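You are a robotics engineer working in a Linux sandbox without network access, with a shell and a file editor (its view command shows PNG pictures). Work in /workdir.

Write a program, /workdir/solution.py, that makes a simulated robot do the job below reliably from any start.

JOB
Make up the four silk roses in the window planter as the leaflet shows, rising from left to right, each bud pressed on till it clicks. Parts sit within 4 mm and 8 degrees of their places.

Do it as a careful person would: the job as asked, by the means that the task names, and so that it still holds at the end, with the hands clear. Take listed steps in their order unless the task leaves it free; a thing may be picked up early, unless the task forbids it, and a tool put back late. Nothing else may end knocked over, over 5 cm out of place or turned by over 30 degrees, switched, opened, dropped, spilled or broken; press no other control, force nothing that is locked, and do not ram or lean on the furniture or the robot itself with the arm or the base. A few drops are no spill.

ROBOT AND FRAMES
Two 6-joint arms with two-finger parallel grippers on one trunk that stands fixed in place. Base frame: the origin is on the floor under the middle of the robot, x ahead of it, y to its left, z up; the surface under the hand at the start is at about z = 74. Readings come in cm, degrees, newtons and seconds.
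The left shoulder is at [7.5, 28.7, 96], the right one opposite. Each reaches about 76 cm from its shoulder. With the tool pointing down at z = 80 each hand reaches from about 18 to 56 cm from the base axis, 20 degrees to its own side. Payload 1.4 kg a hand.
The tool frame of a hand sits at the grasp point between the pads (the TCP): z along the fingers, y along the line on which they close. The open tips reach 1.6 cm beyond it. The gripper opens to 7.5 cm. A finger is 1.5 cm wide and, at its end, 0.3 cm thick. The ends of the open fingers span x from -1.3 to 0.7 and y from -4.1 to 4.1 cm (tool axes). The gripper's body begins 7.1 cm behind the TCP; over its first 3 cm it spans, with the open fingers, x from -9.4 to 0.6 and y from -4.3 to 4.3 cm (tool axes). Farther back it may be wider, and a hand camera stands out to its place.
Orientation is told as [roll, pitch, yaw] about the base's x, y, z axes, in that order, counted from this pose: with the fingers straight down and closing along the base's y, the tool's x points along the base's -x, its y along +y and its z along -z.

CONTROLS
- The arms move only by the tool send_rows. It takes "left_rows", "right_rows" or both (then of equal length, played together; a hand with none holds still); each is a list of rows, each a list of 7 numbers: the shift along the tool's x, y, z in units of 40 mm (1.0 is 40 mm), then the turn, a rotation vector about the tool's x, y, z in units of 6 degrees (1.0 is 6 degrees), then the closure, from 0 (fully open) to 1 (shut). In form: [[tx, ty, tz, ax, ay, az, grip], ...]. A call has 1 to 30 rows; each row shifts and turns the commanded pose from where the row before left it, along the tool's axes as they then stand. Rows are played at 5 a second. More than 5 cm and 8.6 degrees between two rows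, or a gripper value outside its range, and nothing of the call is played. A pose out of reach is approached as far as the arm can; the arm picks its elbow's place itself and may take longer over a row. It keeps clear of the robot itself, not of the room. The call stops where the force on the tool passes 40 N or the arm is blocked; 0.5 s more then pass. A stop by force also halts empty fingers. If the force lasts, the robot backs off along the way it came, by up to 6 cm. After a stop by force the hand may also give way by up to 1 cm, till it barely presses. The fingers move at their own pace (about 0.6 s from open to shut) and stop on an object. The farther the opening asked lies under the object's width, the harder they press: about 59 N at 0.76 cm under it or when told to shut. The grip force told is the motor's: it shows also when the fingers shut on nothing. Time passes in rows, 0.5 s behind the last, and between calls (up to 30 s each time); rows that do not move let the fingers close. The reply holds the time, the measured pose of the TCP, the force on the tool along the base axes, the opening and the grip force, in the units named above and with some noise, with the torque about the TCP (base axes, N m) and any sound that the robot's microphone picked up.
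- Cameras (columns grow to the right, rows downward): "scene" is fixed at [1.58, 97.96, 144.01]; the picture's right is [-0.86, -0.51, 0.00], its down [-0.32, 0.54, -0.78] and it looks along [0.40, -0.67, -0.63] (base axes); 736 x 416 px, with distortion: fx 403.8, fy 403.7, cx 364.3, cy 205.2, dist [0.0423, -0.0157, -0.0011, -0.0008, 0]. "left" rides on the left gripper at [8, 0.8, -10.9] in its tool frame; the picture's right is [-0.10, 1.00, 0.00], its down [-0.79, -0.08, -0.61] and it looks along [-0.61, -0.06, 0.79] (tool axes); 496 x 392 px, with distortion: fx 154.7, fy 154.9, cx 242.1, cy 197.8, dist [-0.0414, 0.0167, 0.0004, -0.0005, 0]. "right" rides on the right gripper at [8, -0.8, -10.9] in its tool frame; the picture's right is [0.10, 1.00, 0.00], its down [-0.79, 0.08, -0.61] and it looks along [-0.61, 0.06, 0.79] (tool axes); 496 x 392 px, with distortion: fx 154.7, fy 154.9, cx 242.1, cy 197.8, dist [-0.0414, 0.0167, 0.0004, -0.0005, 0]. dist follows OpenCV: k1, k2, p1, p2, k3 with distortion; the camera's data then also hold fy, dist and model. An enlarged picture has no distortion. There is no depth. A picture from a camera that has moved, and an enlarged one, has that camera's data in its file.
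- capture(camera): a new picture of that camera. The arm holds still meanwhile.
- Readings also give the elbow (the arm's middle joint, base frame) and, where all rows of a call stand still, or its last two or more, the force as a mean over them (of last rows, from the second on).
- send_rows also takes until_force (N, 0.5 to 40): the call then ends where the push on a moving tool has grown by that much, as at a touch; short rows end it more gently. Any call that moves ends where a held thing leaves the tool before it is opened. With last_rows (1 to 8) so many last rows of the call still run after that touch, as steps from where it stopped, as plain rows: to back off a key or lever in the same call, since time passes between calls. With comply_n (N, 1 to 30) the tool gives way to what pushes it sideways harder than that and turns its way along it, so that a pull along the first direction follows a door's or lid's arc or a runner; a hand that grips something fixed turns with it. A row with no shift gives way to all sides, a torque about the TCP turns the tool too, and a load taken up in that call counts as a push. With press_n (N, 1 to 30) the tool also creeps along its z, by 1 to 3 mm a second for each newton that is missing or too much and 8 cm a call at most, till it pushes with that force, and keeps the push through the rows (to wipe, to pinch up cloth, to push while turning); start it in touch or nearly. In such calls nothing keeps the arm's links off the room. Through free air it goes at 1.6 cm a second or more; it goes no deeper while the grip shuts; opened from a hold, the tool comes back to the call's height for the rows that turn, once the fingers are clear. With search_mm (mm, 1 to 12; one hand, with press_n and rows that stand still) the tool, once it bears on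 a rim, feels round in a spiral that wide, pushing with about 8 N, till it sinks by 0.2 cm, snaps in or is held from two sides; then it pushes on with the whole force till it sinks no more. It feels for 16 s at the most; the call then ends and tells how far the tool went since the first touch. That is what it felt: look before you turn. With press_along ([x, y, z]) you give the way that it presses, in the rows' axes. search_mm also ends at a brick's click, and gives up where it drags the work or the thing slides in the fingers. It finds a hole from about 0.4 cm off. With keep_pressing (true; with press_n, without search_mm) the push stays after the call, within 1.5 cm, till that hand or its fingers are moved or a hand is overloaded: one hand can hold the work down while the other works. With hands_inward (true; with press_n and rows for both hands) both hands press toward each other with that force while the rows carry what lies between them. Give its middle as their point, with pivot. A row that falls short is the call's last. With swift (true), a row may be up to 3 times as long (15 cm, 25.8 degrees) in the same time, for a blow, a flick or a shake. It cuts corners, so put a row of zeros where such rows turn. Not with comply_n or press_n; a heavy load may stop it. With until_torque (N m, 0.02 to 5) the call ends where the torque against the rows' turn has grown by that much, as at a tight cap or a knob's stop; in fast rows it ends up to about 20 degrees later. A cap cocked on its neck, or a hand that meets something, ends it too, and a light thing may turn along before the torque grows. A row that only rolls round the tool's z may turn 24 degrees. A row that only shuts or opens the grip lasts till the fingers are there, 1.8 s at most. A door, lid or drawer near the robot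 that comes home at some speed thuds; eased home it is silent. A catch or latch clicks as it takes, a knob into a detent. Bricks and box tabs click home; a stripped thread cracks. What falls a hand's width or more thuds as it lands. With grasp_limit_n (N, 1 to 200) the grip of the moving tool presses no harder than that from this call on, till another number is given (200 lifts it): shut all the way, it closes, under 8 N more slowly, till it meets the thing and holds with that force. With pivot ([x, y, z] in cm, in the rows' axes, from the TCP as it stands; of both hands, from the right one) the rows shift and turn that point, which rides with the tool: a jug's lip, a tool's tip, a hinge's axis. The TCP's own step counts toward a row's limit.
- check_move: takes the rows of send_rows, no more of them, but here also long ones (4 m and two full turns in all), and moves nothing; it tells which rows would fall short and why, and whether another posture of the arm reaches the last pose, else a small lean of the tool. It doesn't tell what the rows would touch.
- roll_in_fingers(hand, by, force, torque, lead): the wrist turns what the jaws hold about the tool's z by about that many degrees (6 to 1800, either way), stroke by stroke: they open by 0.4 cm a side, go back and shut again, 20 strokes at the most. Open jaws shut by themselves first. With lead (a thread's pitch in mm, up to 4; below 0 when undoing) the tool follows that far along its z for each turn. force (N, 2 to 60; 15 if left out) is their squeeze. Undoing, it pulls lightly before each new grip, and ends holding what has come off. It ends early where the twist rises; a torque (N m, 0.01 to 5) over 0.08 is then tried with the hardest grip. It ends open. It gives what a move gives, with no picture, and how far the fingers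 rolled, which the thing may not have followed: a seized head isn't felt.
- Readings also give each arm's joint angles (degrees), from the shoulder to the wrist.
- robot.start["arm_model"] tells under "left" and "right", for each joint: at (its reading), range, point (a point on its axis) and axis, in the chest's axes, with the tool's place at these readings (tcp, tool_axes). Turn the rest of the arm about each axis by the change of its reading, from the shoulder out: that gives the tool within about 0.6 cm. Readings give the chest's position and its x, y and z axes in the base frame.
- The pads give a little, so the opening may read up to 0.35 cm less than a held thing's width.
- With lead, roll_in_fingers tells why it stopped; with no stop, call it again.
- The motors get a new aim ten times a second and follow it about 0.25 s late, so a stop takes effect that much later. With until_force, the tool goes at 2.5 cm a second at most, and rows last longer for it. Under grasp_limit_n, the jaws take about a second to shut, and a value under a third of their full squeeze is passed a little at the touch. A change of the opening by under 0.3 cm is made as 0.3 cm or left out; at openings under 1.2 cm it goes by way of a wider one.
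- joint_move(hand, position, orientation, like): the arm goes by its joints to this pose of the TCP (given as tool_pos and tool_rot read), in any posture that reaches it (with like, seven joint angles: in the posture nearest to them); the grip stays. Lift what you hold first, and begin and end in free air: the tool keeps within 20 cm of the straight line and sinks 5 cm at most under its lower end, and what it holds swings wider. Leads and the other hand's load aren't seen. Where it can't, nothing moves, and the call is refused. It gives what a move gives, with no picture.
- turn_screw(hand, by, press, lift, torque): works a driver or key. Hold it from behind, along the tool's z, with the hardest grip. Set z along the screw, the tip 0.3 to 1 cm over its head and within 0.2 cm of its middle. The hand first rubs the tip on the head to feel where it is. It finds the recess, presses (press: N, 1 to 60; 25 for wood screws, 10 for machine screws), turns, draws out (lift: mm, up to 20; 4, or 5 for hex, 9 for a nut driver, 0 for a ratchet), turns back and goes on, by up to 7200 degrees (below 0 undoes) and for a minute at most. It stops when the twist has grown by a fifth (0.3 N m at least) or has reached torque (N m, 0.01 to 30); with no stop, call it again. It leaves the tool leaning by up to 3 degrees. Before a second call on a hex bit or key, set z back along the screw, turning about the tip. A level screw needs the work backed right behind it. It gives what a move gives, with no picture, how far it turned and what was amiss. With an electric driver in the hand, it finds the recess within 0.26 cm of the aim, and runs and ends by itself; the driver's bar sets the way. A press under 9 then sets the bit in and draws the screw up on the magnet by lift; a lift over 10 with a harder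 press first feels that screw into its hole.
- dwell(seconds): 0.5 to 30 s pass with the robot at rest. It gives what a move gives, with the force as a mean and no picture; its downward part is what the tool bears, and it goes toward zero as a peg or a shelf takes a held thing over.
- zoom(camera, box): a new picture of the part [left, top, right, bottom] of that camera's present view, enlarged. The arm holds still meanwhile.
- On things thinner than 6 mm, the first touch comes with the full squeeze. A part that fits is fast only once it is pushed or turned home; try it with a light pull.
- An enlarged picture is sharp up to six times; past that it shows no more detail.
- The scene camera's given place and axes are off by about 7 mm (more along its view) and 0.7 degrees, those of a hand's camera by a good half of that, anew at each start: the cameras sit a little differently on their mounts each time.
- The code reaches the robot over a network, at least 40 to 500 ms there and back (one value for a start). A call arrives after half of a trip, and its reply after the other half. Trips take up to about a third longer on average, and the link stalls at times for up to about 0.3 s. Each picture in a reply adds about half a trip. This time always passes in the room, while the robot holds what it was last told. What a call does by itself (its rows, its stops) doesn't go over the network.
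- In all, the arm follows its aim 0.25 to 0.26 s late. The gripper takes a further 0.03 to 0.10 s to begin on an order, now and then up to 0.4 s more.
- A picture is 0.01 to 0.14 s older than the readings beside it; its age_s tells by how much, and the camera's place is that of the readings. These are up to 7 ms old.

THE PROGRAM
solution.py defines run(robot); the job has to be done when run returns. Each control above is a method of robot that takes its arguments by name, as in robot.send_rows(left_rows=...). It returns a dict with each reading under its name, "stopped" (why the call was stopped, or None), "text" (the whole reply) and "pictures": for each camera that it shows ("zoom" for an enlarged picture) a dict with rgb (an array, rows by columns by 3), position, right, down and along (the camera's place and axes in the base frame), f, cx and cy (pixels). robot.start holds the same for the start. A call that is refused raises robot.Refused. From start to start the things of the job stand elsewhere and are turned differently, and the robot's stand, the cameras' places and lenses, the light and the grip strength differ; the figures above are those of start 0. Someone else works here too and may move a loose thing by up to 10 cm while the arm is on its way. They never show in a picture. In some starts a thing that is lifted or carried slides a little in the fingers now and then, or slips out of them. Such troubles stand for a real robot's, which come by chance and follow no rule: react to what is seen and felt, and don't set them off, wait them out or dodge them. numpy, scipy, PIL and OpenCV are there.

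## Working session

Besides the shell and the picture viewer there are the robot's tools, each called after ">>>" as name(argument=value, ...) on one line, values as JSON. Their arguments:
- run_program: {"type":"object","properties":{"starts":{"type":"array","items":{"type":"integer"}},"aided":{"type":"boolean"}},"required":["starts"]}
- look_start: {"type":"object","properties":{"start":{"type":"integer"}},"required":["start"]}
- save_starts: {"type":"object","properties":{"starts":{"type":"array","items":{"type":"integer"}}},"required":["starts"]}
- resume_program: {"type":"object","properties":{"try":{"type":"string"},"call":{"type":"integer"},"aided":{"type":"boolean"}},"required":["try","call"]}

Start 0 reads:
time: 0.0
left_tool_pos: [25.72, 9.11, 100.21]
left_tool_rot: [-0.2, -0.2, -0.2]
left_ft_force: [0.5, 0.5, 0.4]
left_wrist_torque: [0.0, -0.01, -0.01]
left_gripper_width: 7.5
left_finger_force: 0.0
left_joint angles: [40.9, 10.2, 0.0, 88.3, 81.2, 90.0, 40.7]
left_elbow: [11.11, 25.61, 122.0]
right_tool_pos: [30.84, -12.54, 97.48]
right_tool_rot: [0.5, 0.0, 0.2]
right_ft_force: [-0.1, 0.1, 0.3]
right_wrist_torque: [0.03, 0.0, -0.01]
right_gripper_width: 7.5
right_finger_force: 0.0
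right_joint angles: [30.7, 14.8, 0.0, 89.0, 76.0, 89.6, 30.5]
right_elbow: [13.5, -25.52, 121.51]
chest position: [0.02, 0.0, 96.0]
chest axes: [[1.0, -0.0002, 0.0], [0.0002, 1.0, 0.0], [0.0, 0.0, 1.0]]
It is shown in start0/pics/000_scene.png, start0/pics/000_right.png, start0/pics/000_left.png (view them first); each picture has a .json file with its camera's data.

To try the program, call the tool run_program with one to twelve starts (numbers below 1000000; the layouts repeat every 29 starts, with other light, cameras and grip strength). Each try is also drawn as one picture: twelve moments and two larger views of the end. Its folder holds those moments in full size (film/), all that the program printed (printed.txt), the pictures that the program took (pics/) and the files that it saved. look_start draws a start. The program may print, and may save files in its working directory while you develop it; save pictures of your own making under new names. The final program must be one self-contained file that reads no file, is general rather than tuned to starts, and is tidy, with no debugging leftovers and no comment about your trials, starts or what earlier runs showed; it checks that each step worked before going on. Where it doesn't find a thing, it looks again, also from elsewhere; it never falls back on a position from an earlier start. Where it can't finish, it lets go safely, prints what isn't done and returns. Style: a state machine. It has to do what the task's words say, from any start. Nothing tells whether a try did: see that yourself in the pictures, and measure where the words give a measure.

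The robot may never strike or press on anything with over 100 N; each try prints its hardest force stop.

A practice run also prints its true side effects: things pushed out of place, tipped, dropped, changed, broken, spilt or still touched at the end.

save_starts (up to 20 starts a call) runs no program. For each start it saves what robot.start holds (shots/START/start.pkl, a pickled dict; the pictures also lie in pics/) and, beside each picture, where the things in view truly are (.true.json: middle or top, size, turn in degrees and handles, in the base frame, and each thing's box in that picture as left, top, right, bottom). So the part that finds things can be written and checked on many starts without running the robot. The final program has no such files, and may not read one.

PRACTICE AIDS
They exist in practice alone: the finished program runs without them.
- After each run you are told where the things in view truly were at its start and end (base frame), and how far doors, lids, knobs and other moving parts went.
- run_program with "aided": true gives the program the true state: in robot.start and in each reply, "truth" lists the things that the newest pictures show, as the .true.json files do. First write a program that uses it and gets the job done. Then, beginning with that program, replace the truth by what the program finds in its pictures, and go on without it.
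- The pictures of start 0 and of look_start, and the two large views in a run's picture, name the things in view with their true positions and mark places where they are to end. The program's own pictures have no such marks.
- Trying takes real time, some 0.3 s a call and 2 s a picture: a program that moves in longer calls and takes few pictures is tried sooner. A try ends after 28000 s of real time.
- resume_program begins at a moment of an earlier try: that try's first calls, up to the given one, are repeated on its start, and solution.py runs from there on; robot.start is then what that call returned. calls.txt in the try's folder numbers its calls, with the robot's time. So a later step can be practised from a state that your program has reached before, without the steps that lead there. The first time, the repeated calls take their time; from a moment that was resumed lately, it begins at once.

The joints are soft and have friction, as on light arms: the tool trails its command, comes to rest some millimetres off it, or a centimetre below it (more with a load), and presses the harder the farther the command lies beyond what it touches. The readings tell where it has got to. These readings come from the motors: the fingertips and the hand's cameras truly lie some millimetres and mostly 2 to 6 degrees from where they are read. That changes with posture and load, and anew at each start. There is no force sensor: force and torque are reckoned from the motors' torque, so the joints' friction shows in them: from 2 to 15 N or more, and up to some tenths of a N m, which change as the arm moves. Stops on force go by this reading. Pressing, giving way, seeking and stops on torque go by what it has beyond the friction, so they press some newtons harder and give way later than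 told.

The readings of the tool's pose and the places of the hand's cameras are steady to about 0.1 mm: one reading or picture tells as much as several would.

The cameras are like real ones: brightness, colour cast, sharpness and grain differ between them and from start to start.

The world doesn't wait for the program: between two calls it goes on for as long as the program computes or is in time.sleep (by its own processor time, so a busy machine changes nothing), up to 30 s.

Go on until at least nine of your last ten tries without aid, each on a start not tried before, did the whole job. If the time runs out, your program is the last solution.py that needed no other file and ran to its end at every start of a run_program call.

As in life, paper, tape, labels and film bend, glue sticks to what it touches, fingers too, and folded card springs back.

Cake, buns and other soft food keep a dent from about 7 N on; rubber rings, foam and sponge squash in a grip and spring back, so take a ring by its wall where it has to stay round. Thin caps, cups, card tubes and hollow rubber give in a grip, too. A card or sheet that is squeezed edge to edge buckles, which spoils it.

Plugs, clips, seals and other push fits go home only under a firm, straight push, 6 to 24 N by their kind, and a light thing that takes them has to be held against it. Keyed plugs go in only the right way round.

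```bash
cd /workdir; ls -laR . | head -50; cat start0/pics/*.json; nproc; free -g; python3 -c "import cv2, numpy, scipy; print(cv2.__version__, numpy.__version__, scipy.__version__)"; python3 --version
```

```text
.:
total 16
drwxr-xr-x  4 agent agent 4096 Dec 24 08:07 .
drwxr-xr-x 22 root  root  4096 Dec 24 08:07 ..
drwxr-xr-x  2 agent agent 4096 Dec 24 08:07 pics
drwxr-xr-x  3 agent agent 4096 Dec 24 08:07 start0

./pics:
total 8
drwxr-xr-x 2 agent agent 4096 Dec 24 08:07 .
drwxr-xr-x 4 agent agent 4096 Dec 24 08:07 ..

./start0:
total 12
drwxr-xr-x 3 agent agent 4096 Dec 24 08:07 .
drwxr-xr-x 4 agent agent 4096 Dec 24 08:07 ..
drwxr-xr-x 2 agent agent 4096 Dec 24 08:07 pics

./start0/pics:
total 1052
drwxr-xr-x 2 agent agent   4096 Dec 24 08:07 .
drwxr-xr-x 3 agent agent   4096 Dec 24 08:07 ..
-rw-r--r-- 1 agent agent    275 Jan  1  1970 000_left.json
-rw-r--r-- 1 agent agent 305986 Jan  1  1970 000_left.png
-rw-r--r-- 1 agent agent    275 Jan  1  1970 000_right.json
-rw-r--r-- 1 agent agent 285320 Jan  1  1970 000_right.png
-rw-r--r-- 1 agent agent    275 Jan  1  1970 000_scene.json
-rw-r--r-- 1 agent agent 460286 Jan  1  1970 000_scene.png
{"position": [17.71, 10.01, 111.23], "right": [0.1026, 0.9947, -0.0034], "down": [0.785, -0.0788, 0.6145], "along": [0.611, -0.0657, -0.7889], "f": 154.7, "cx": 242.1, "cy": 197.8, "fy": 154.9, "dist": [-0.0414, 0.0167, 0.0004, -0.0005, 0], "model": "radial", "age_s": 0.018}{"position": [22.8, -13.46, 108.36], "right": [-0.0978, 0.9951, 0.0086], "down": [0.7872, 0.0721, 0.6125], "along": [0.6089, 0.0667, -0.7905], "f": 154.7, "cx": 242.1, "cy": 197.8, "fy": 154.9, "dist": [-0.0414, 0.0167, 0.0004, -0.0005, 0], "model": "radial", "age_s": 0.046}{"position": [1.58, 97.96, 144.01], "right": [-0.8586, -0.5126, 0.0], "down": [-0.3214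, 0.5384, -0.779], "along": [0.3993, -0.6688, -0.6271], "f": 403.8, "cx": 364.3, "cy": 205.2, "fy": 403.7, "dist": [0.0423, -0.0157, -0.0011, -0.0008, 0], "model": "radial", "age_s": 0.128}2
               total        used        free      shared  buff/cache   available
Mem:               3           0           3           0           0           3
Swap:              0           0           0
4.12.0 2.3.5 1.16.1
Python 3.13.15
```

View /workdir/start0/pics/000_scene.png

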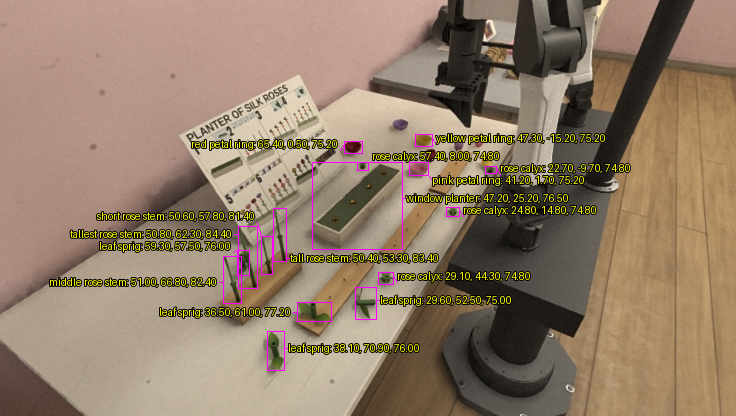

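View /workdir/start0/pics/000_right.png

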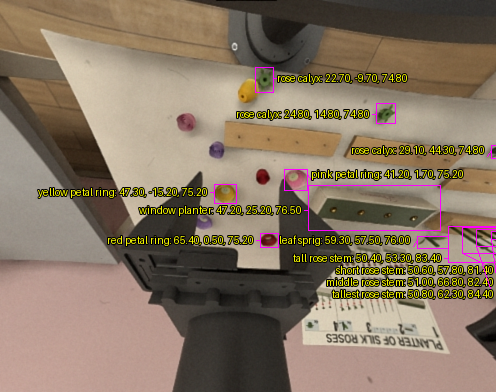

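View /workdir/start0/pics/000_left.png

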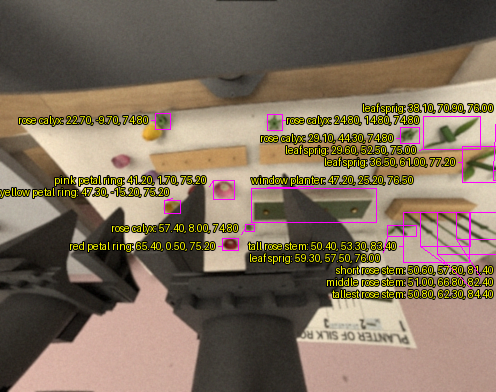

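>>> save_starts(starts=[0,1,2,3,4,5,6,7,8,9,10,11,12,13,14,15,16,17,18,19])

```text
shots/0: start.pkl, pics/000_scene.true.json, pics/000_right.true.json, pics/000_left.true.json
shots/1: start.pkl, pics/000_scene.true.json, pics/000_right.true.json, pics/000_left.true.json
shots/2: start.pkl, pics/000_scene.true.json, pics/000_right.true.json, pics/000_left.true.json
shots/3: start.pkl, pics/000_scene.true.json, pics/000_right.true.json, pics/000_left.true.json
shots/4: start.pkl, pics/000_scene.true.json, pics/000_right.true.json, pics/000_left.true.json
shots/5: start.pkl, pics/000_scene.true.json, pics/000_right.true.json, pics/000_left.true.json
shots/6: start.pkl, pics/000_scene.true.json, pics/000_right.true.json, pics/000_left.true.json
shots/7: start.pkl, pics/000_scene.true.json, pics/000_right.true.json, pics/000_left.true.json
shots/8: start.pkl, pics/000_scene.true.json, pics/000_right.true.json, pics/000_left.true.json
shots/9: start.pkl, pics/000_scene.true.json, pics/000_right.true.json, pics/000_left.true.json
shots/10: start.pkl, pics/000_scene.true.json, pics/000_right.true.json, pics/000_left.true.json
shots/11: start.pkl, pics/000_scene.true.json, pics/000_right.true.json, pics/000_left.true.json
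shots/12: start.pkl, pics/000_scene.true.json, pics/000_right.true.json, pics/000_left.true.json
shots/13: start.pkl, pics/000_scene.true.json, pics/000_right.true.json, pics/000_left.true.json
shots/14: start.pkl, pics/000_scene.true.json, pics/000_right.true.json, pics/000_left.true.json
shots/15: start.pkl, pics/000_scene.true.json, pics/000_right.true.json, pics/000_left.true.json
shots/16: start.pkl, pics/000_scene.true.json, pics/000_right.true.json, pics/000_left.true.json
shots/17: start.pkl, pics/000_scene.true.json, pics/000_right.true.json, pics/000_left.true.json
shots/18: start.pkl, pics/000_scene.true.json, pics/000_right.true.json, pics/000_left.true.json
shots/19: start.pkl, pics/000_scene.true.json, pics/000_right.true.json, pics/000_left.true.json
```

```bash
cd /workdir; ls -R shots | head -30; cat shots/0/pics/*scene*.true.json
```

```text
shots:
0
1
10
11
12
13
14
15
16
17
18
19
2
3
4
5
6
7
8
9

shots/0:
pics
start.pkl

shots/0/pics:
000_left.json
000_left.png
000_left.true.json
{"time_s": 0.0, "things": [{"name": "window planter", "centre": [47.2, 25.2, 76.5], "size": [32.0, 8.0, 5.0], "yaw": -91.0, "tilt": 0, "foot_top_z": [74.0, 79.0], "box": [312, 162, 402, 249]}, {"name": "short rose stem", "centre": [50.6, 57.8, 81.4], "size": [1.2, 1.2, 13.2], "yaw": -93.0, "tilt": 0, "foot_top_z": [74.8, 88.0], "box": [261, 236, 272, 274]}, {"name": "leaf sprig", "centre": [36.5, 61.0, 77.2], "size": [2.2, 8.4, 4.0], "yaw": -90.0, "tilt": 0, "foot_top_z": [75.2, 79.2], "box": [297, 302, 331, 321]}, {"name": "rose calyx", "centre": [24.8, 14.8, 74.8], "size": [3.3, 3.4, 1.6], "yaw": -109.0, "tilt": 0, "foot_top_z": [74.0, 75.6], "box": [446, 207, 459, 216]}, {"name": "yellow petal ring", "centre": [47.3, -15.2, 75.2], "size": [5.6, 5.3, 2.4], "yaw": -15.0, "tilt":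 0, "foot_top_z": [74.0, 76.4], "box": [415, 134, 432, 146]}, {"name": "middle rose stem", "centre": [51.0, 66.8, 82.4], "size": [1.2, 1.2, 15.2], "yaw": -93.0, "tilt": 0, "foot_top_z": [74.8, 90.0], "box": [223, 256, 241, 303]}, {"name": "leaf sprig", "centre": [29.6, 52.5, 75.0], "size": [2.2, 8.4, 4.0], "yaw": 43.0, "tilt": 103, "foot_top_z": [73.5, 76.5], "box": [355, 287, 376, 319]}, {"name": "rose calyx", "centre": [29.1, 44.3, 74.8], "size": [3.3, 3.4, 1.6], "yaw": -94.0, "tilt": 0, "foot_top_z": [74.0, 75.6], "box": [378, 272, 393, 284]}, {"name": "pink petal ring", "centre": [41.2, 1.7, 75.2], "size": [5.6, 5.3, 2.4], "yaw": 161.0, "tilt": 0, "foot_top_z": [74.0, 76.4], "box": [409, 162, 428, 175]}, {"name": "tall rose stem", "centre": [50.4, 53.3, 83.4], "size": [1.2, 1.2, 17.2], "yaw": -93.0, "tilt": 0, "foot_top_z": [74.8, 92.0], "box": [273, 208, 286, 261]}, {"name": "leaf sprig", "centre": [59.3, 57.5, 76.0], "size": [2.2, 8.4, 4.0], "yaw": -145.0, "tilt": 0, "foot_top_z": [74.0, 78.0], "box": [237, 250, 249, 275]}, {"name": "rose calyx", "centre": [57.4, 8.0, 74.8], "size": [3.3, 3.4, 1.6], "yaw": 92.0, "tilt": 0, "foot_top_z": [74.0, 75.6], "box": [357, 162, 368, 170]}, {"name": "red petal ring", "centre": [65.4, 0.5, 75.2], "size": [5.6, 5.3, 2.4], "yaw": 109.0, "tilt": 0, "foot_top_z": [74.0, 76.4], "box": [344, 141, 362, 153]}, {"name": "tallest rose stem", "centre": [50.8, 62.3, 84.4], "size": [1.2, 1.2, 19.2], "yaw": -93.0, "tilt": 0, "foot_top_z": [74.8, 94.0], "box": [238, 226, 257, 288]}, {"name": "leaf sprig", "centre": [38.1, 70.9, 76.0], "size": [2.2, 8.4, 4.0], "yaw": -128.0, "tilt": 0, "foot_top_z": [74.0, 78.0], "box": [267, 331, 284, 370]}, {"name": "rose calyx", "centre": [22.7, -9.7, 74.8], "size": [3.3, 3.4, 1.6], "yaw": -5.0, "tilt": 0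, "foot_top_z": [74.0, 75.6], "box": [485, 166, 496, 173]}]}
```

```bash
cd /workdir; cat > show.py <<'E'
import json,sys,glob
for s in sys.argv[1:]:
    seen={}
    for f in sorted(glob.glob(f'shots/{s}/pics/*.true.json')):
        d=json.load(open(f))
        for t in d['things']:
            seen[(t['name'],tuple(t.get('centre',[])))]=t
    print('START',s)
    for k in sorted(seen):
        t=dict(seen[k]); t.pop('box'); print('  ',t)
E
python3 show.py 0 1 2
python3 - <<'E'
import pickle
d=pickle.load(open('/workdir/shots/0/start.pkl','rb'))
for k,v in d.items():
    if k=='pictures':
        for c,p in v.items(): print(c,{a:(b if a!='rgb' else b.shape) for a,b in p.items()})
    else: print(k,':',v)
E
```

```text
START 0
   {'name': 'leaf sprig', 'centre': [29.6, 52.5, 75.0], 'size': [2.2, 8.4, 4.0], 'yaw': 43.0, 'tilt': 103, 'foot_top_z': [73.5, 76.5]}
   {'name': 'leaf sprig', 'centre': [36.5, 61.0, 77.2], 'size': [2.2, 8.4, 4.0], 'yaw': -90.0, 'tilt': 0, 'foot_top_z': [75.2, 79.2]}
   {'name': 'leaf sprig', 'centre': [38.1, 70.9, 76.0], 'size': [2.2, 8.4, 4.0], 'yaw': -128.0, 'tilt': 0, 'foot_top_z': [74.0, 78.0]}
   {'name': 'leaf sprig', 'centre': [59.3, 57.5, 76.0], 'size': [2.2, 8.4, 4.0], 'yaw': -145.0, 'tilt': 0, 'foot_top_z': [74.0, 78.0]}
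   {'name': 'middle rose stem', 'centre': [51.0, 66.8, 82.4], 'size': [1.2, 1.2, 15.2], 'yaw': -93.0, 'tilt': 0, 'foot_top_z': [74.8, 90.0]}
   {'name': 'pink petal ring', 'centre': [41.2, 1.7, 75.2], 'size': [5.6, 5.3, 2.4], 'yaw': 161.0, 'tilt': 0, 'foot_top_z': [74.0, 76.4]}
   {'name': 'red petal ring', 'centre': [65.4, 0.5, 75.2], 'size': [5.6, 5.3, 2.4], 'yaw': 109.0, 'tilt': 0, 'foot_top_z': [74.0, 76.4]}
   {'name': 'rose calyx', 'centre': [22.7, -9.7, 74.8], 'size': [3.3, 3.4, 1.6], 'yaw': -5.0, 'tilt': 0, 'foot_top_z': [74.0, 75.6]}
   {'name': 'rose calyx', 'centre': [24.8, 14.8, 74.8], 'size': [3.3, 3.4, 1.6], 'yaw': -109.0, 'tilt': 0, 'foot_top_z': [74.0, 75.6]}
   {'name': 'rose calyx', 'centre': [29.1, 44.3, 74.8], 'size': [3.3, 3.4, 1.6], 'yaw': -94.0, 'tilt': 0, 'foot_top_z': [74.0, 75.6]}
   {'name': 'rose calyx', 'centre': [57.4, 8.0, 74.8], 'size': [3.3, 3.4, 1.6], 'yaw': 92.0, 'tilt': 0, 'foot_top_z': [74.0, 75.6]}
   {'name': 'short rose stem', 'centre': [50.6, 57.8, 81.4], 'size': [1.2, 1.2, 13.2], 'yaw': -93.0, 'tilt': 0, 'foot_top_z': [74.8, 88.0]}
   {'name': 'tall rose stem', 'centre': [50.4, 53.3, 83.4], 'size': [1.2, 1.2, 17.2], 'yaw': -93.0, 'tilt': 0, 'foot_top_z': [74.8, 92.0]}
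   {'name': 'tallest rose stem', 'centre': [50.8, 62.3, 84.4], 'size': [1.2, 1.2, 19.2], 'yaw': -93.0, 'tilt': 0, 'foot_top_z': [74.8, 94.0]}
   {'name': 'window planter', 'centre': [47.2, 25.2, 76.5], 'size': [32.0, 8.0, 5.0], 'yaw': -91.0, 'tilt': 0, 'foot_top_z': [74.0, 79.0]}
   {'name': 'yellow petal ring', 'centre': [47.3, -15.2, 75.2], 'size': [5.6, 5.3, 2.4], 'yaw': -15.0, 'tilt': 0, 'foot_top_z': [74.0, 76.4]}
START 1
   {'name': 'leaf sprig', 'centre': [24.9, 53.3, 76.0], 'size': [2.2, 8.4, 4.0], 'yaw': 43.0, 'tilt': 0, 'foot_top_z': [74.0, 78.0]}
stopped : None
text : time: 0.0
left_tool_pos: [25.72, 9.11, 100.21]
left_tool_rot: [-0.2, -0.2, -0.2]
left_ft_force: [0.5, 0.5, 0.4]
left_wrist_torque: [0.0, -0.01, -0.01]
left_gripper_width: 7.5
left_finger_force: 0.0
left_joint angles: [40.9, 10.2, 0.0, 88.3, 81.2, 90.0, 40.7]
left_elbow: [11.11, 25.61, 122.0]
right_tool_pos: [30.84, -12.54, 97.48]
right_tool_rot: [0.5, 0.0, 0.2]
right_ft_force: [-0.1, 0.1, 0.3]
right_wrist_torque: [0.03, 0.0, -0.01]
right_gripper_width: 7.5
right_finger_force: 0.0
right_joint angles: [30.7, 14.8, 0.0, 89.0, 76.0, 89.6, 30.5]
right_elbow: [13.5, -25.52, 121.51]
chest position: [0.02, 0.0, 96.0]
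chest axes: [[1.0, -0.0002, 0.0], [0.0002, 1.0, 0.0], [0.0, 0.0, 1.0]]
time : 0.0
left_tool_pos : [25.72, 9.11, 100.21]
left_tool_rot : [-0.2, -0.2, -0.2]
left_ft_force : [0.5, 0.5, 0.4]
left_wrist_torque : [0.0, -0.01, -0.01]
left_gripper_width : 7.5
left_finger_force : 0.0
left_joint angles : [40.9, 10.2, 0.0, 88.3, 81.2, 90.0, 40.7]
left_elbow : [11.11, 25.61, 122.0]
right_tool_pos : [30.84, -12.54, 97.48]
right_tool_rot : [0.5, 0.0, 0.2]
right_ft_force : [-0.1, 0.1, 0.3]
right_wrist_torque : [0.03, 0.0, -0.01]
right_gripper_width : 7.5
right_finger_force : 0.0
right_joint angles : [30.7, 14.8, 0.0, 89.0, 76.0, 89.6, 30.5]
right_elbow : [13.5, -25.52, 121.51]
chest position : [0.02, 0.0, 96.0]
chest axes : [[1.0, -0.0002, 0.0], [0.0002, 1.0, 0.0], [0.0, 0.0, 1.0]]
scene {'position': array([  1.58,  97.96, 144.01]), 'right': array([-0.8586, -0.5126,  0.    ]), 'down': array([-0.3214,  0.5384, -0.779 ]), 'along': array([ 0.3993, -0.6688, -0.6271]), 'f': 403.8, 'cx': 364.3, 'cy': 205.2, 'fy': 403.7, 'dist': array([ 0.0423, -0.0157, -0.0011, -0.0008,  0.    ]), 'model': 'radial', 'age_s': 0.128, 'rgb': (416, 736, 3)}
right {'position': array([ 22.8 , -13.46, 108.36]), 'right': array([-0.0978,  0.9951,  0.0086]), 'down': array([0.7872, 0.0721, 0.6125]), 'along': array([ 0.6089,  0.0667, -0.7905]), 'f': 154.7, 'cx': 242.1, 'cy': 197.8, 'fy': 154.9, 'dist': array([-0.0414,  0.0167,  0.0004, -0.0005,  0.    ]), 'model': 'radial', 'age_s': 0.046, 'rgb': (392, 496, 3)}
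left {'position': array([ 17.71,  10.01, 111.23]), 'right': array([ 0.1026,  0.9947, -0.0034]), 'down': array([ 0.785 , -0.0788,  0.6145]), 'along': array([ 0.611 , -0.0657, -0.7889]), 'f': 154.7, 'cx': 242.1, 'cy': 197.8, 'fy': 154.9, 'dist': array([-0.0414,  0.0167,  0.0004, -0.0005,  0.    ]), 'model': 'radial', 'age_s': 0.018, 'rgb': (392, 496, 3)}
arm_model : {'left': {'at': [40.87, 10.23, 0.0, 88.34, 81.16, 89.96, 40.7], 'range': [[-148.0, 173.0], [-88.0, 118.0], [0.0, 0.0], [2.0, 175.0], [-88.0, 88.0], [2.0, 178.0], [-118.0, 118.0]], 'point': [[6.0, 30.0, -4.09], [7.51, 28.69, 0.0], [7.51, 28.69, 0.0], [11.05, 25.62, 25.98], [30.05, 9.18, 28.26], [33.07, 6.58, 20.88], [30.09, 9.15, 17.33]], 'axis': [[0.0, 0.0, -1.0], [0.6544, 0.7562, 0.0], [0.0, 0.0, 0.0], [0.6544, 0.7562, 0.0], [0.6544, 0.7562, 0.0], [0.7562, -0.6544, 0.0047], [-0.0031, 0.0036, 1.0]], 'slides': [False, False, False, False, False, False, False], 'tcp': [25.73, 9.12, 4.22], 'tool_axes': [[-1.0, 0.003, -0.0031], [0.003, 1.0, -0.0036], [0.0031, -0.0036, -1.0]]}, 'right': {'at': [30.68, 14.79, 0.0, 89.02, 75.96, 89.6, 30.52], 'range': [[-148.0, 173.0], [-88.0, 118.0], [0.0, 0.0], [2.0, 175.0], [-88.0, 88.0], [2.0, 178.0], [-118.0, 118.0]], 'point': [[6.0, -30.0, -4.09], [7.72, -28.98, 0.0], [7.72, -28.98, 0.0], [13.51, -25.54, 25.53], [35.21, -12.67, 25.5], [38.63, -10.64, 18.12], [35.24, -12.63, 14.57]], 'axis': [[0.0, 0.0, 1.0], [-0.5102, 0.86, 0.0], [0.0, 0.0, 0.0], [-0.5102, 0.86, 0.0], [-0.5102, 0.86, 0.0], [-0.86, -0.5102, -0.0041], [0.0, 0.0082, -1.0]], 'slides': [False, False, False, False, False, False, False], 'tcp': [30.83, -12.53, 1.48], 'tool_axes': [[-1.0, -0.0029, 0.0], [-0.0029, 1.0, 0.0082], [0.0, 0.0082, -1.0]]}}Traceback (most recent call last):
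  File "/workdir/show.py", line 10, in <module>
    t=dict(seen[k]); t.pop('box'); print('  ',t)
                     ~~~~~^^^^^^^
KeyError: 'box'
```

>>> save_starts(starts=[20,21,22,23,24,25,26,27,28])

```text
shots/20: start.pkl, pics/000_scene.true.json, pics/000_right.true.json, pics/000_left.true.json
shots/21: start.pkl, pics/000_scene.true.json, pics/000_right.true.json, pics/000_left.true.json
shots/22: start.pkl, pics/000_scene.true.json, pics/000_right.true.json, pics/000_left.true.json
shots/23: start.pkl, pics/000_scene.true.json, pics/000_right.true.json, pics/000_left.true.json
shots/24: start.pkl, pics/000_scene.true.json, pics/000_right.true.json, pics/000_left.true.json
shots/25: start.pkl, pics/000_scene.true.json, pics/000_right.true.json, pics/000_left.true.json
shots/26: start.pkl, pics/000_scene.true.json, pics/000_right.true.json, pics/000_left.true.json
shots/27: start.pkl, pics/000_scene.true.json, pics/000_right.true.json, pics/000_left.true.json
shots/28: start.pkl, pics/000_scene.true.json, pics/000_right.true.json, pics/000_left.true.json
```

```bash
cd /workdir; cat > show.py <<'E'
import json,sys,glob
for s in sys.argv[1:]:
    seen={}
    for f in sorted(glob.glob(f'shots/{s}/pics/*.true.json')):
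        d=json.load(open(f))
        for t in d['things']:
            seen[(t['name'],tuple(t.get('centre',[])))]=t
    print('START',s)
    for k in sorted(seen):
        t=dict(seen[k]); t.pop('box',0); print('  ',t['name'],t['centre'],t['yaw'],t['tilt'], {k:v for k,v in t.items() if k not in ('name','centre','yaw','tilt','size','foot_top_z')} or '')
E
python3 show.py 1 2
cat > solution.py <<'E'
import numpy as np
def run(robot):
    r=robot.zoom(camera="scene", box=[170,65,350,215])
    print(r["text"]); print({k:(v if k!='rgb' else v.shape) for k,v in r["pictures"]["zoom"].items()})
    r=robot.zoom(camera="scene", box=[210,200,400,380])
    r=robot.zoom(camera="scene", box=[300,110,470,250])
    r=robot.zoom(camera="right", box=[295,250,455,360])
    print(r["text"]); print({k:(v if k!='rgb' else v.shape) for k,v in r["pictures"]["zoom"].items()})
    r=robot.zoom(camera="right", box=[170,60,320,210])
    r=robot.capture(camera="right")
    print(r["text"]); print(r.keys())
    for t in r.get("truth",[]): print(t)
E
```

```text
START 1
   leaf sprig [24.9, 53.3, 76.0] 43.0 0 
   leaf sprig [36.5, 71.1, 76.0] -90.0 0 
   leaf sprig [51.2, 48.2, 75.0] 8.0 103 
   leaf sprig [55.7, 34.5, 76.0] 178.0 0 
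   middle rose stem [55.4, 59.4, 82.4] -86.0 0 
   pink petal ring [48.4, -19.0, 75.2] -126.0 0 
   red petal ring [61.5, 17.3, 75.2] 165.0 0 
   rose calyx [25.2, 5.1, 74.8] -77.0 0 
   rose calyx [34.6, 46.4, 74.8] -49.0 53 
   rose calyx [36.9, 13.2, 74.8] -92.0 0 
   rose calyx [46.3, 2.7, 74.8] -68.0 0 
   short rose stem [56.1, 50.5, 81.4] -86.0 0 
   tall rose stem [56.5, 46.0, 83.4] -86.0 0 
   tallest rose stem [55.8, 54.9, 84.4] -86.0 0 
   window planter [46.0, 23.8, 76.5] -94.0 0 
   yellow petal ring [58.1, -3.9, 75.2] 25.0 0 
START 2
   leaf sprig [22.0, 49.6, 76.0] 97.0 0 
   leaf sprig [23.7, 46.8, 75.0] 136.0 103 
   leaf sprig [33.2, 58.7, 77.2] -79.0 0 
   leaf sprig [37.4, 69.1, 76.0] -50.0 0 
   middle rose stem [58.7, 57.8, 82.4] -119.0 0 
   pink petal ring [37.4, -19.8, 75.2] -110.0 0 
   red petal ring [55.8, -3.3, 75.2] -86.0 0 
   rose calyx [20.1, 27.1, 74.8] 102.0 1 
   rose calyx [51.7, 33.4, 74.8] 19.0 0 
   rose calyx [51.9, 18.1, 74.8] -2.0 0 
   rose calyx [54.3, 7.0, 74.8] -33.0 0 
   short rose stem [54.3, 50.0, 81.4] -119.0 0 
   tall rose stem [52.1, 46.1, 83.4] -119.0 0 
   tallest rose stem [56.5, 53.9, 84.4] -119.0 0 
   window planter [38.8, 18.2, 76.5] -85.0 0 
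   yellow petal ring [48.0, -12.8, 75.2] 85.0 0 
```

>>> run_program(starts=[0], aided=true)

```text
start 0: the program ran to its end; ended at 2 s after 6 calls; force stops 0; side effects: none; picture: runs/003_start0/film.png
truly, at the start (base frame, cm): window planter middle [47.2, 25.2, 76.5], turned -91.0 degrees; short rose stem middle [50.6, 57.8, 81.4], turned -93.0 degrees; leaf sprig middle [36.5, 61.0, 77.2], turned -90.0 degrees; rose calyx middle [24.8, 14.8, 74.8], turned -109.0 degrees; yellow petal ring middle [47.3, -15.2, 75.2], turned -15.0 degrees; middle rose stem middle [51.0, 66.8, 82.4], turned -93.0 degrees; leaf sprig middle [29.6, 52.5, 75.0], turned 43.0 degrees; rose calyx middle [29.1, 44.3, 74.8], turned -94.0 degrees; pink petal ring middle [41.2, 1.7, 75.2], turned 161.0 degrees; tall rose stem middle [50.4, 53.3, 83.4], turned -93.0 degrees; leaf sprig middle [59.3, 57.5, 76.0], turned -145.0 degrees; rose calyx middle [57.4, 8.0, 74.8], turned 92.0 degrees; red petal ring middle [65.4, 0.5, 75.2], turned 109.0 degrees; tallest rose stem middle [50.8, 62.3, 84.4], turned -93.0 degrees; leaf sprig middle [38.1, 70.9, 76.0], turned -128.0 degrees; rose calyx middle [22.7, -9.7, 74.8], turned -5.0 degrees
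truly, at the end (base frame, cm): window planter middle [47.2, 25.2, 76.5], turned -91.0 degrees; short rose stem middle [50.6, 57.8, 81.4], turned -93.0 degrees; leaf sprig middle [36.5, 61.0, 77.2], turned -90.0 degrees; rose calyx middle [24.8, 14.8, 74.8], turned -109.0 degrees; yellow petal ring middle [47.3, -15.2, 75.2], turned -15.0 degrees; middle rose stem middle [51.0, 66.8, 82.4], turned -93.0 degrees; leaf sprig middle [29.6, 52.5, 75.0], turned 43.0 degrees; rose calyx middle [29.1, 44.3, 74.8], turned -94.0 degrees; pink petal ring middle [41.2, 1.7, 75.2], turned 161.0 degrees; tall rose stem middle [50.4, 53.3, 83.4], turned -93.0 degrees; leaf sprig middle [59.3, 57.5, 76.0], turned -145.0 degrees; rose calyx middle [57.4, 8.0, 74.8], turned 92.0 degrees; red petal ring middle [65.4, 0.5, 75.2], turned 109.0 degrees; tallest rose stem middle [50.8, 62.3, 84.4], turned -93.0 degrees; leaf sprig middle [38.1, 70.9, 76.0], turned -128.0 degrees; rose calyx middle [22.7, -9.7, 74.8], turned -5.0 degrees
 it has an f, cx and cy of its own
{'position': array([ 22.81, -13.46, 108.37]), 'right': array([-0.0978,  0.9951,  0.0088]), 'down': array([0.7873, 0.072 , 0.6125]), 'along': array([ 0.6088,  0.0669, -0.7905]), 'f': 470.8, 'cx': -162.5, 'cy': -138.9, 'age_s': 0.026, 'rgb': (388, 496, 3)}
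taken
dict_keys(['stopped', 'text', 'taken', 'truth', 'pictures'])
{'name': 'window planter', 'centre': [47.2, 25.2, 76.5], 'size': [32.0, 8.0, 5.0], 'yaw': -91.0, 'tilt': 0, 'foot_top_z': [74.0, 79.0]}
{'name': 'short rose stem', 'centre': [50.6, 57.8, 81.4], 'size': [1.2, 1.2, 13.2], 'yaw': -93.0, 'tilt': 0, 'foot_top_z': [74.8, 88.0]}
{'name': 'leaf sprig', 'centre': [36.5, 61.0, 77.2], 'size': [2.2, 8.4, 4.0], 'yaw': -90.0, 'tilt': 0, 'foot_top_z': [75.2, 79.2]}
{'name': 'rose calyx', 'centre': [24.8, 14.8, 74.8], 'size': [3.3, 3.4, 1.6], 'yaw': -109.0, 'tilt': 0, 'foot_top_z': [74.0, 75.6]}
{'name': 'yellow petal ring', 'centre': [47.3, -15.2, 75.2], 'size': [5.6, 5.3, 2.4], 'yaw': -15.0, 'tilt': 0, 'foot_top_z': [74.0, 76.4]}
{'name': 'middle rose stem', 'centre': [51.0, 66.8, 82.4], 'size': [1.2, 1.2, 15.2], 'yaw': -93.0, 'tilt': 0, 'foot_top_z': [74.8, 90.0]}
{'name': 'leaf sprig', 'centre': [29.6, 52.5, 75.0], 'size': [2.2, 8.4, 4.0], 'yaw': 43.0, 'tilt': 103, 'foot_top_z': [73.5, 76.5]}
{'name': 'rose calyx', 'centre': [29.1, 44.3, 74.8], 'size': [3.3, 3.4, 1.6], 'yaw': -94.0, 'tilt': 0, 'foot_top_z': [74.0, 75.6]}
{'name': 'pink petal ring', 'centre': [41.2, 1.7, 75.2], 'size': [5.6, 5.3, 2.4], 'yaw': 161.0, 'tilt': 0, 'foot_top_z': [74.0, 76.4]}
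{'name': 'tall rose stem', 'centre': [50.4, 53.3, 83.4], 'size': [1.2, 1.2, 17.2], 'yaw': -93.0, 'tilt': 0, 'foot_top_z': [74.8, 92.0]}
{'name': 'leaf sprig', 'centre': [59.3, 57.5, 76.0], 'size': [2.2, 8.4, 4.0], 'yaw': -145.0, 'tilt': 0, 'foot_top_z': [74.0, 78.0]}
{'name': 'rose calyx', 'centre': [57.4, 8.0, 74.8], 'size': [3.3, 3.4, 1.6], 'yaw': 92.0, 'tilt': 0, 'foot_top_z': [74.0, 75.6]}
{'name': 'red petal ring', 'centre': [65.4, 0.5, 75.2], 'size': [5.6, 5.3, 2.4], 'yaw': 109.0, 'tilt': 0, 'foot_top_z': [74.0, 76.4]}
{'name': 'tallest rose stem', 'centre': [50.8, 62.3, 84.4], 'size': [1.2, 1.2, 19.2], 'yaw': -93.0, 'tilt': 0, 'foot_top_z': [74.8, 94.0]}
{'name': 'leaf sprig', 'centre': [38.1, 70.9, 76.0], 'size': [2.2, 8.4, 4.0], 'yaw': -128.0, 'tilt': 0, 'foot_top_z': [74.0, 78.0]}
{'name': 'rose calyx', 'centre': [22.7, -9.7, 74.8], 'size': [3.3, 3.4, 1.6], 'yaw': -5.0, 'tilt': 0, 'foot_top_z': [74.0, 75.6]}
```

```bash
cd /workdir; ls -R runs/003_start0; cat runs/003_start0/calls.txt; head -c 1200 runs/003_start0/printed.txt
```

```text
runs/003_start0:
calls.txt
film
film.png
pics
printed.txt
solution.py

runs/003_start0/film:
00_0s.png
01_0s.png
02_0s.png
03_0s.png
04_0s.png
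05_0s.png
06_2s.png
07_2s.png
08_2s.png
09_2s.png
10_2s.png
11_2s.png

runs/003_start0/pics:
000_left.json
000_left.png
000_right.json
000_right.png
000_scene.json
000_scene.png
001_zoom.json
001_zoom.png
002_zoom.json
002_zoom.png
003_zoom.json
003_zoom.png
004_zoom.json
004_zoom.png
005_zoom.json
005_zoom.png
006_right.json
006_right.png
1 0.1 s zoom
2 0.4 s zoom
3 0.6 s zoom
4 0.9 s zoom
5 1.2 s zoom
6 1.4 s capture
2.79 times; it has an f, cx and cy of its own
{'position': array([  1.58,  97.96, 144.01]), 'right': array([-0.8586, -0.5126,  0.    ]), 'down': array([-0.3214,  0.5384, -0.779 ]), 'along': array([ 0.3993, -0.6688, -0.6271]), 'f': 1125.7, 'cx': 655.9, 'cy': 388.6, 'age_s': 0.105, 'rgb': (416, 736, 3)}
3.04 times; it has an f, cx and cy of its own
{'position': array([ 22.81, -13.46, 108.37]), 'right': array([-0.0978,  0.9951,  0.0088]), 'down': array([0.7873, 0.072 , 0.6125]), 'along': array([ 0.6088,  0.0669, -0.7905]), 'f': 470.8, 'cx': -162.5, 'cy': -138.9, 'age_s': 0.026, 'rgb': (388, 496, 3)}
taken
dict_keys(['stopped', 'text', 'taken', 'truth', 'pictures'])
{'name': 'window planter', 'centre': [47.2, 25.2, 76.5], 'size': [32.0, 8.0, 5.0], 'yaw': -91.0, 'tilt': 0, 'foot_top_z': [74.0, 79.0]}
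{'name': 'short rose stem', 'centre': [50.6, 57.8, 81.4], 'size': [1.2, 1.2, 13.2], 'yaw': -93.0, 'tilt': 0, 'foot_top_z': [74.8, 88.0]}
{'name': 'leaf sprig', 'centre': [36.5, 61.0, 77.2], 'size': [2.2, 8.4, 4.0], 'yaw': -90.0, 'tilt': 0, 'foot_top_z': [75.2, 79.2]}
{'name': 'rose calyx', 'centre': [24.8, 14.8, 74.8], 'size': [3.3, 3.4, 1.6], 'yaw': -109.0, 'tilt': 0, 'foot_top_z': [74.0, 
```

View /workdir/runs/003_start0/film.png

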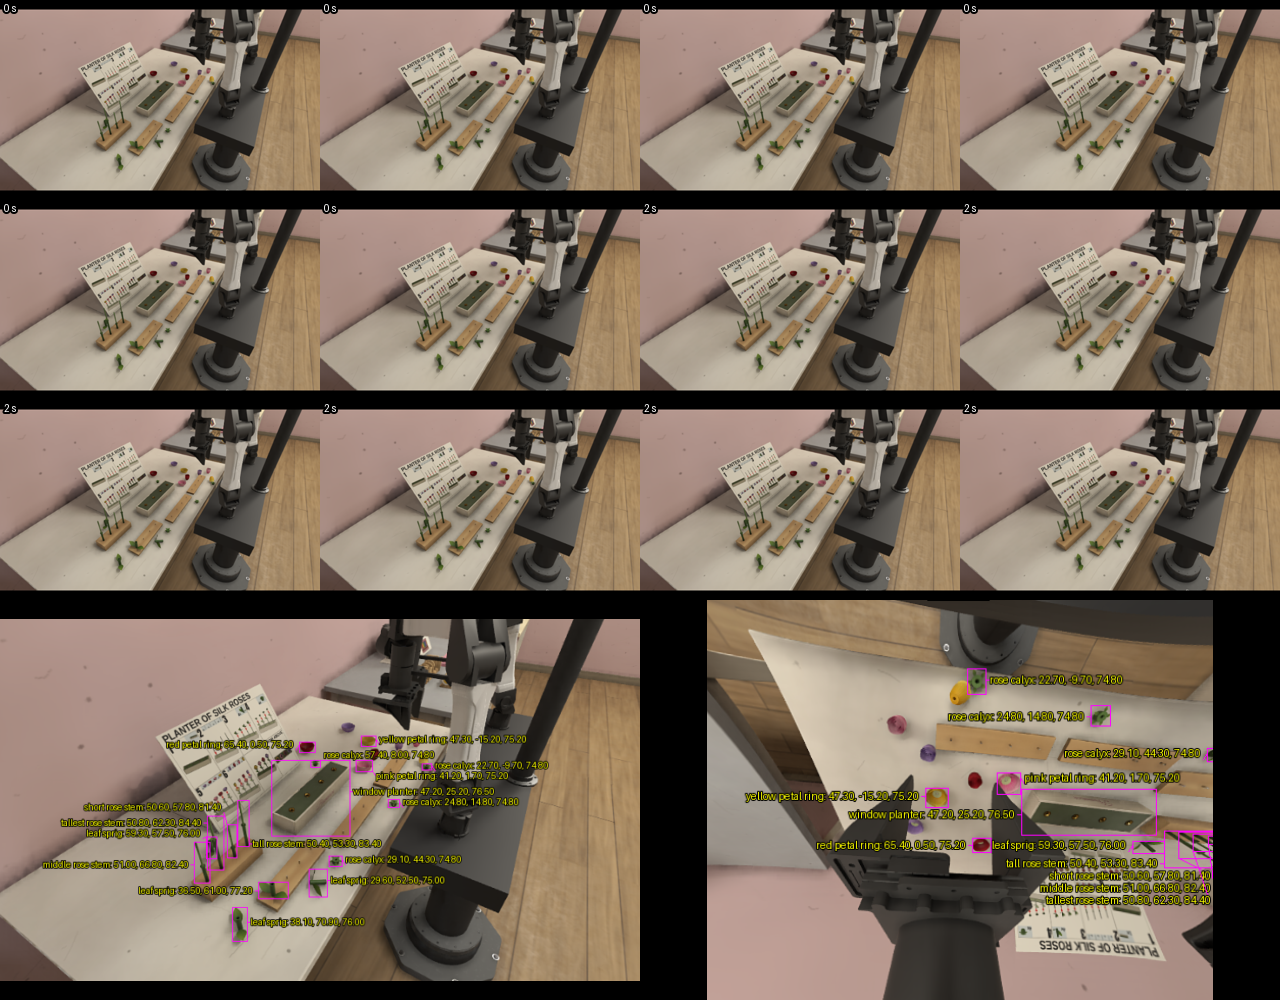

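View /workdir/runs/003_start0/pics/001_zoom.png

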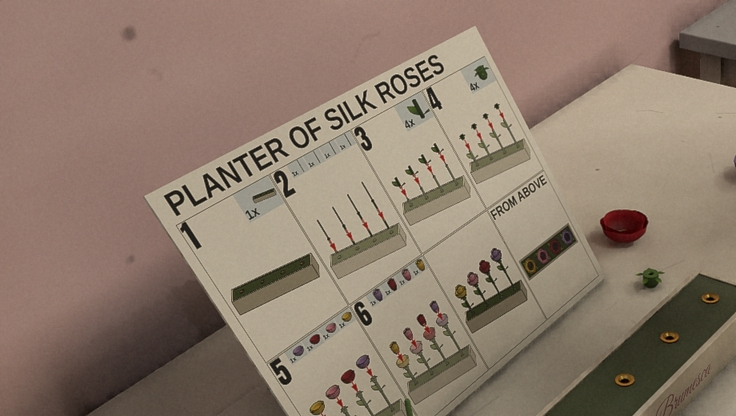

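View /workdir/runs/003_start0/pics/002_zoom.png

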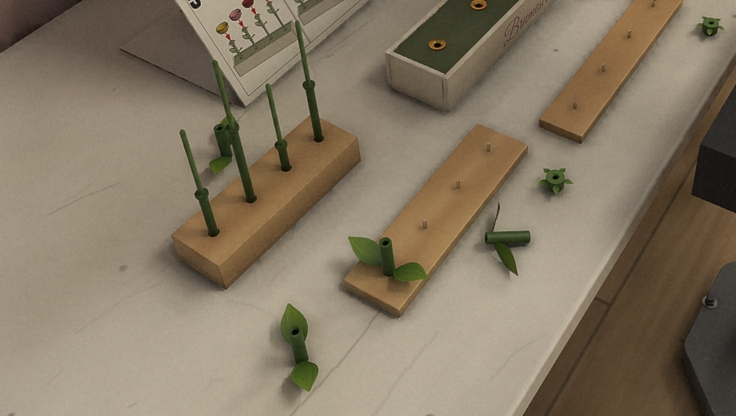

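View /workdir/runs/003_start0/pics/003_zoom.png

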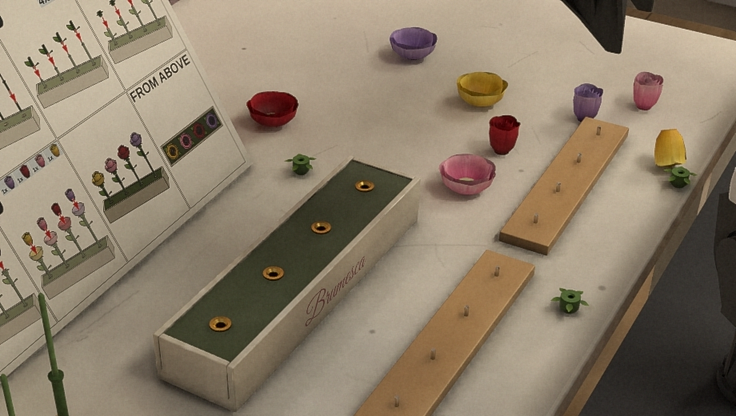

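View /workdir/runs/003_start0/pics/005_zoom.png

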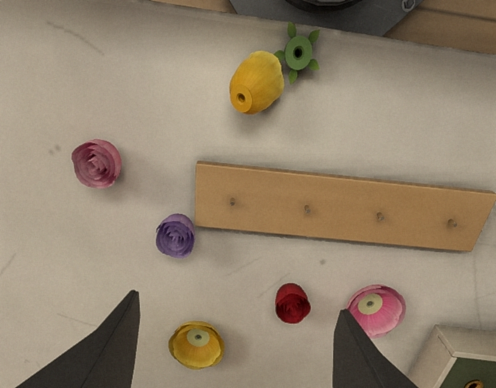

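```bash
cd /workdir; python3 - <<'E'
import json,glob
for s in range(29):
    seen={}
    for f in sorted(glob.glob(f'shots/{s}/pics/*.true.json')):
        d=json.load(open(f))
        for t in d['things']:
            seen[(t['name'],tuple(t.get('centre',[])))]=t
    out=[]
    ab={'leaf sprig':'L','rose calyx':'C','window planter':'P','short rose stem':'s1','tallest rose stem':'s4'}
    for k in sorted(seen):
        t=seen[k]
        if t['name'] in('middle rose stem','tall rose stem'): continue
        n=ab.get(t['name'],t['name'][0]+'R' if 'ring' in t['name'] else t['name'])
        c=t['centre']
        out.append(f"{n}({c[0]:.0f},{c[1]:.0f}"+(f",z{c[2]}" if (n=='L' and c[2] not in (76,75)) or (n=='C' and c[2]!=74.8) or (n[-1]=='R' and c[2]!=75.2) else '')+(f",t{t['tilt']}" if t['tilt']>2 else '')+(f",y{t['yaw']:.0f}" if n in('P','s1') else '')+')')
    print(s,' '.join(out))
E
python3 - <<'E'
import cv2,numpy as np
ims=[cv2.imread(f'/workdir/shots/{s}/pics/000_scene.png') for s in range(1,7)]
cv2.imwrite('/workdir/pics/m.png',np.vstack([np.hstack(ims[i*2:i*2+2]) for i in range(3)]))
E
```

```text
0 L(30,52,t103) L(36,61,z77.2) L(38,71) L(59,58) pR(41,2) rR(65,0) C(23,-10) C(25,15) C(29,44) C(57,8) s1(51,58,y-93) s4(51,62) P(47,25,y-91) yR(47,-15)
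1 L(25,53) L(36,71) L(51,48,t103) L(56,34) pR(48,-19) rR(62,17) C(25,5) C(35,46,t53) C(37,13) C(46,3) s1(56,50,y-86) s4(56,55) P(46,24,y-94) yR(58,-4)
2 L(22,50) L(24,47,t103) L(33,59,z77.2) L(37,69) pR(37,-20) rR(56,-3) C(20,27) C(52,33) C(52,18) C(54,7) s1(54,50,y-119) s4(56,54) P(39,18,y-85) yR(48,-13)
3 L(22,62) L(43,68) L(52,29) L(54,48) pR(55,-26) rR(22,-27) C(18,-1) C(20,7) C(20,16) C(32,9) s1(44,49,y-79) s4(44,53) P(42,20,y-91) yR(52,-2)
4 L(26,58) L(39,67) L(44,24) L(59,59) pR(43,-22) rR(55,-22) C(23,46) C(24,4) C(24,19) C(36,24,z76.0) s1(46,53,y-92) s4(46,58) P(53,20,y89) yR(59,-8)
5 L(28,36) L(31,57) L(46,60) L(60,54) pR(54,-32) rR(36,-38) C(26,18) C(30,2,z75.3,t66) C(41,-11) C(58,39) s1(46,45,y-103) s4(47,49) P(47,16,y-110) yR(59,-13)
6 L(27,53) L(29,68) L(45,70) L(60,53) pR(48,-12) rR(49,-21) C(23,14) C(27,44) C(56,22) C(59,34) s1(47,52,y-82) s4(47,57) P(46,25,y-98) yR(58,-20)
7 L(27,40) L(34,61) L(58,30) L(58,60) pR(59,12) rR(40,-26) C(27,8) C(29,34,z75.3,t60) C(36,9,z75.1,t44) C(38,22) s1(46,53,y-86) s4(46,58) P(47,23,y-88) yR(45,-0)
8 L(34,39) L(39,60) L(50,72) L(56,52) pR(43,1) rR(32,-27) C(21,38,z76.0) C(23,49) C(34,17) C(50,28) s1(48,54,y-98) s4(49,58) P(41,25,y-90) yR(58,3)
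9 L(22,60) L(32,52,z77.2) L(35,71) L(56,55) pR(40,-8) rR(21,4) C(20,36) C(30,41) C(49,21) C(53,34) s1(45,51,y-89) s4(45,56) P(40,26,y-89) yR(49,3)
10 L(35,29) L(39,40,z77.2) L(51,57) L(64,43) pR(31,-12) rR(52,-20) C(31,19) C(33,-22) C(35,35) C(43,22) s1(53,37,y-75) s4(52,41) P(54,11,y-81) yR(58,-11)
11 L(27,26) L(40,44,z75.2,t70) L(48,56) L(55,36) pR(38,-38) rR(39,-20) C(22,2) C(30,16) C(54,11) C(55,21) s1(45,37,y-92) s4(45,42) P(39,8,y87) yR(54,-14)
12 L(24,52) L(26,62) L(30,79) L(51,39) pR(26,-20) rR(50,5) C(24,46,t53) C(26,25) C(43,3) C(53,22) s1(42,60,y-99) s4(42,64) P(43,31,y-90) yR(41,-17)
13 L(24,45) L(34,53,z77.2) L(34,28) L(50,65) pR(42,-16) rR(54,-22) C(20,16) C(22,6) C(29,12,z76.0) C(39,12) s1(45,48,y-92) s4(45,52) P(51,23,y-88) yR(49,-2)
14 L(19,47) L(23,62) L(24,72) L(37,69,z77.2) pR(49,9) rR(21,-1) C(19,11) C(22,33) C(24,25,z76.0) C(24,56) s1(53,60,y-65) s4(51,65) P(43,30,y-117) yR(48,-1)
15 L(30,52) L(32,62) L(38,67,t103) L(51,64) pR(50,-31) rR(49,-18) C(26,35) C(27,29) C(35,36) C(37,25) s1(54,46,y-74) s4(52,51) P(47,20,y-95) yR(58,16)
16 L(36,51,z77.2) L(37,69) L(54,67) L(60,52) pR(55,3) rR(24,-1) C(26,24) C(26,53) C(57,26) C(60,14) s1(52,45,y-89) s4(52,49) P(41,20,y-92) yR(52,-8)
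17 L(22,43) L(23,63) L(35,67) L(40,58) pR(45,-1) rR(58,-28) C(22,30) C(22,37) C(50,21) C(51,10) s1(50,45,y-83) s4(50,49) P(39,22,y-92) yR(27,-30)
18 L(23,57) L(29,36,z77.2) L(37,15) L(38,38) pR(30,-39) rR(45,-20) C(19,21) C(22,48) C(35,-27) C(39,56) s1(47,46,y-84) s4(47,50) P(48,18,y-93) yR(53,-12)
19 L(28,51) L(29,38) L(38,58,z77.2) L(43,47,z75.2,t70) pR(36,-32) rR(51,-3) C(24,25) C(54,34) C(55,15) C(60,39) s1(52,45,y-95) s4(52,50) P(46,19,y-90) yR(45,-27)
20 L(26,72) L(39,54,z75.2,t70) L(45,77) L(53,49) pR(47,2) rR(21,-16) C(20,40) C(22,47) C(28,39,z76.0) C(32,25) s1(44,58,y-90) s4(44,63) P(40,28,y-90) yR(55,11)
21 L(27,32) L(30,50) L(45,46,t103) L(52,56) pR(26,-28) rR(56,-24) C(24,8) C(37,14) C(41,-15) C(59,15) s1(57,32,y-79) s4(56,36) P(48,6,y-92) yR(58,8)
22 L(31,49) L(32,36) L(39,62) L(50,63) pR(55,-26) rR(54,-14) C(32,20,z76.0) C(58,21) C(59,14) C(59,3) s1(54,40,y-118) s4(56,44) P(50,14,y-88) yR(66,-22)
23 L(27,50) L(29,65) L(34,71) L(50,70) pR(52,-10) rR(46,-23) C(35,38) C(56,7) C(58,30) C(58,48) s1(48,49,y-84) s4(48,53) P(48,21,y-87) yR(50,-2)
24 L(30,42) L(41,50,z77.2) L(41,71,t103) L(62,42) pR(30,-1) rR(48,2) C(33,20) C(33,60) C(42,20) C(57,4) s1(60,55,y-58) s4(58,59) P(52,25,y-94) yR(68,-1)
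25 L(24,38) L(36,56,z77.2) L(44,64) L(61,54) pR(48,-8) rR(49,1) C(27,48) C(37,13) C(37,37) C(37,21) s1(52,50,y-82) s4(52,54) P(52,22,y-73) yR(46,-18)
26 L(21,53) L(40,50) L(45,65) L(55,58) pR(38,-22) rR(50,-25) C(33,28) C(42,-11) C(52,40) C(54,5) s1(46,48,y-91) s4(46,53) P(43,19,y-90) yR(47,-4)
27 L(34,43) L(44,68) L(48,59,z75.3,t81) L(65,60) pR(49,-4) rR(42,-33) C(30,18) C(31,-3) C(33,52) C(37,26,z76.0) s1(55,47,y-89) s4(55,51) P(47,21,y-92) yR(69,-16)
28 L(25,60) L(30,78) L(34,49,z77.2) L(50,34) pR(31,-20) rR(51,14) C(18,13) C(21,24) C(32,28) C(51,47) s1(45,59,y-86) s4(44,63) P(41,29,y-90) yR(44,5)
```

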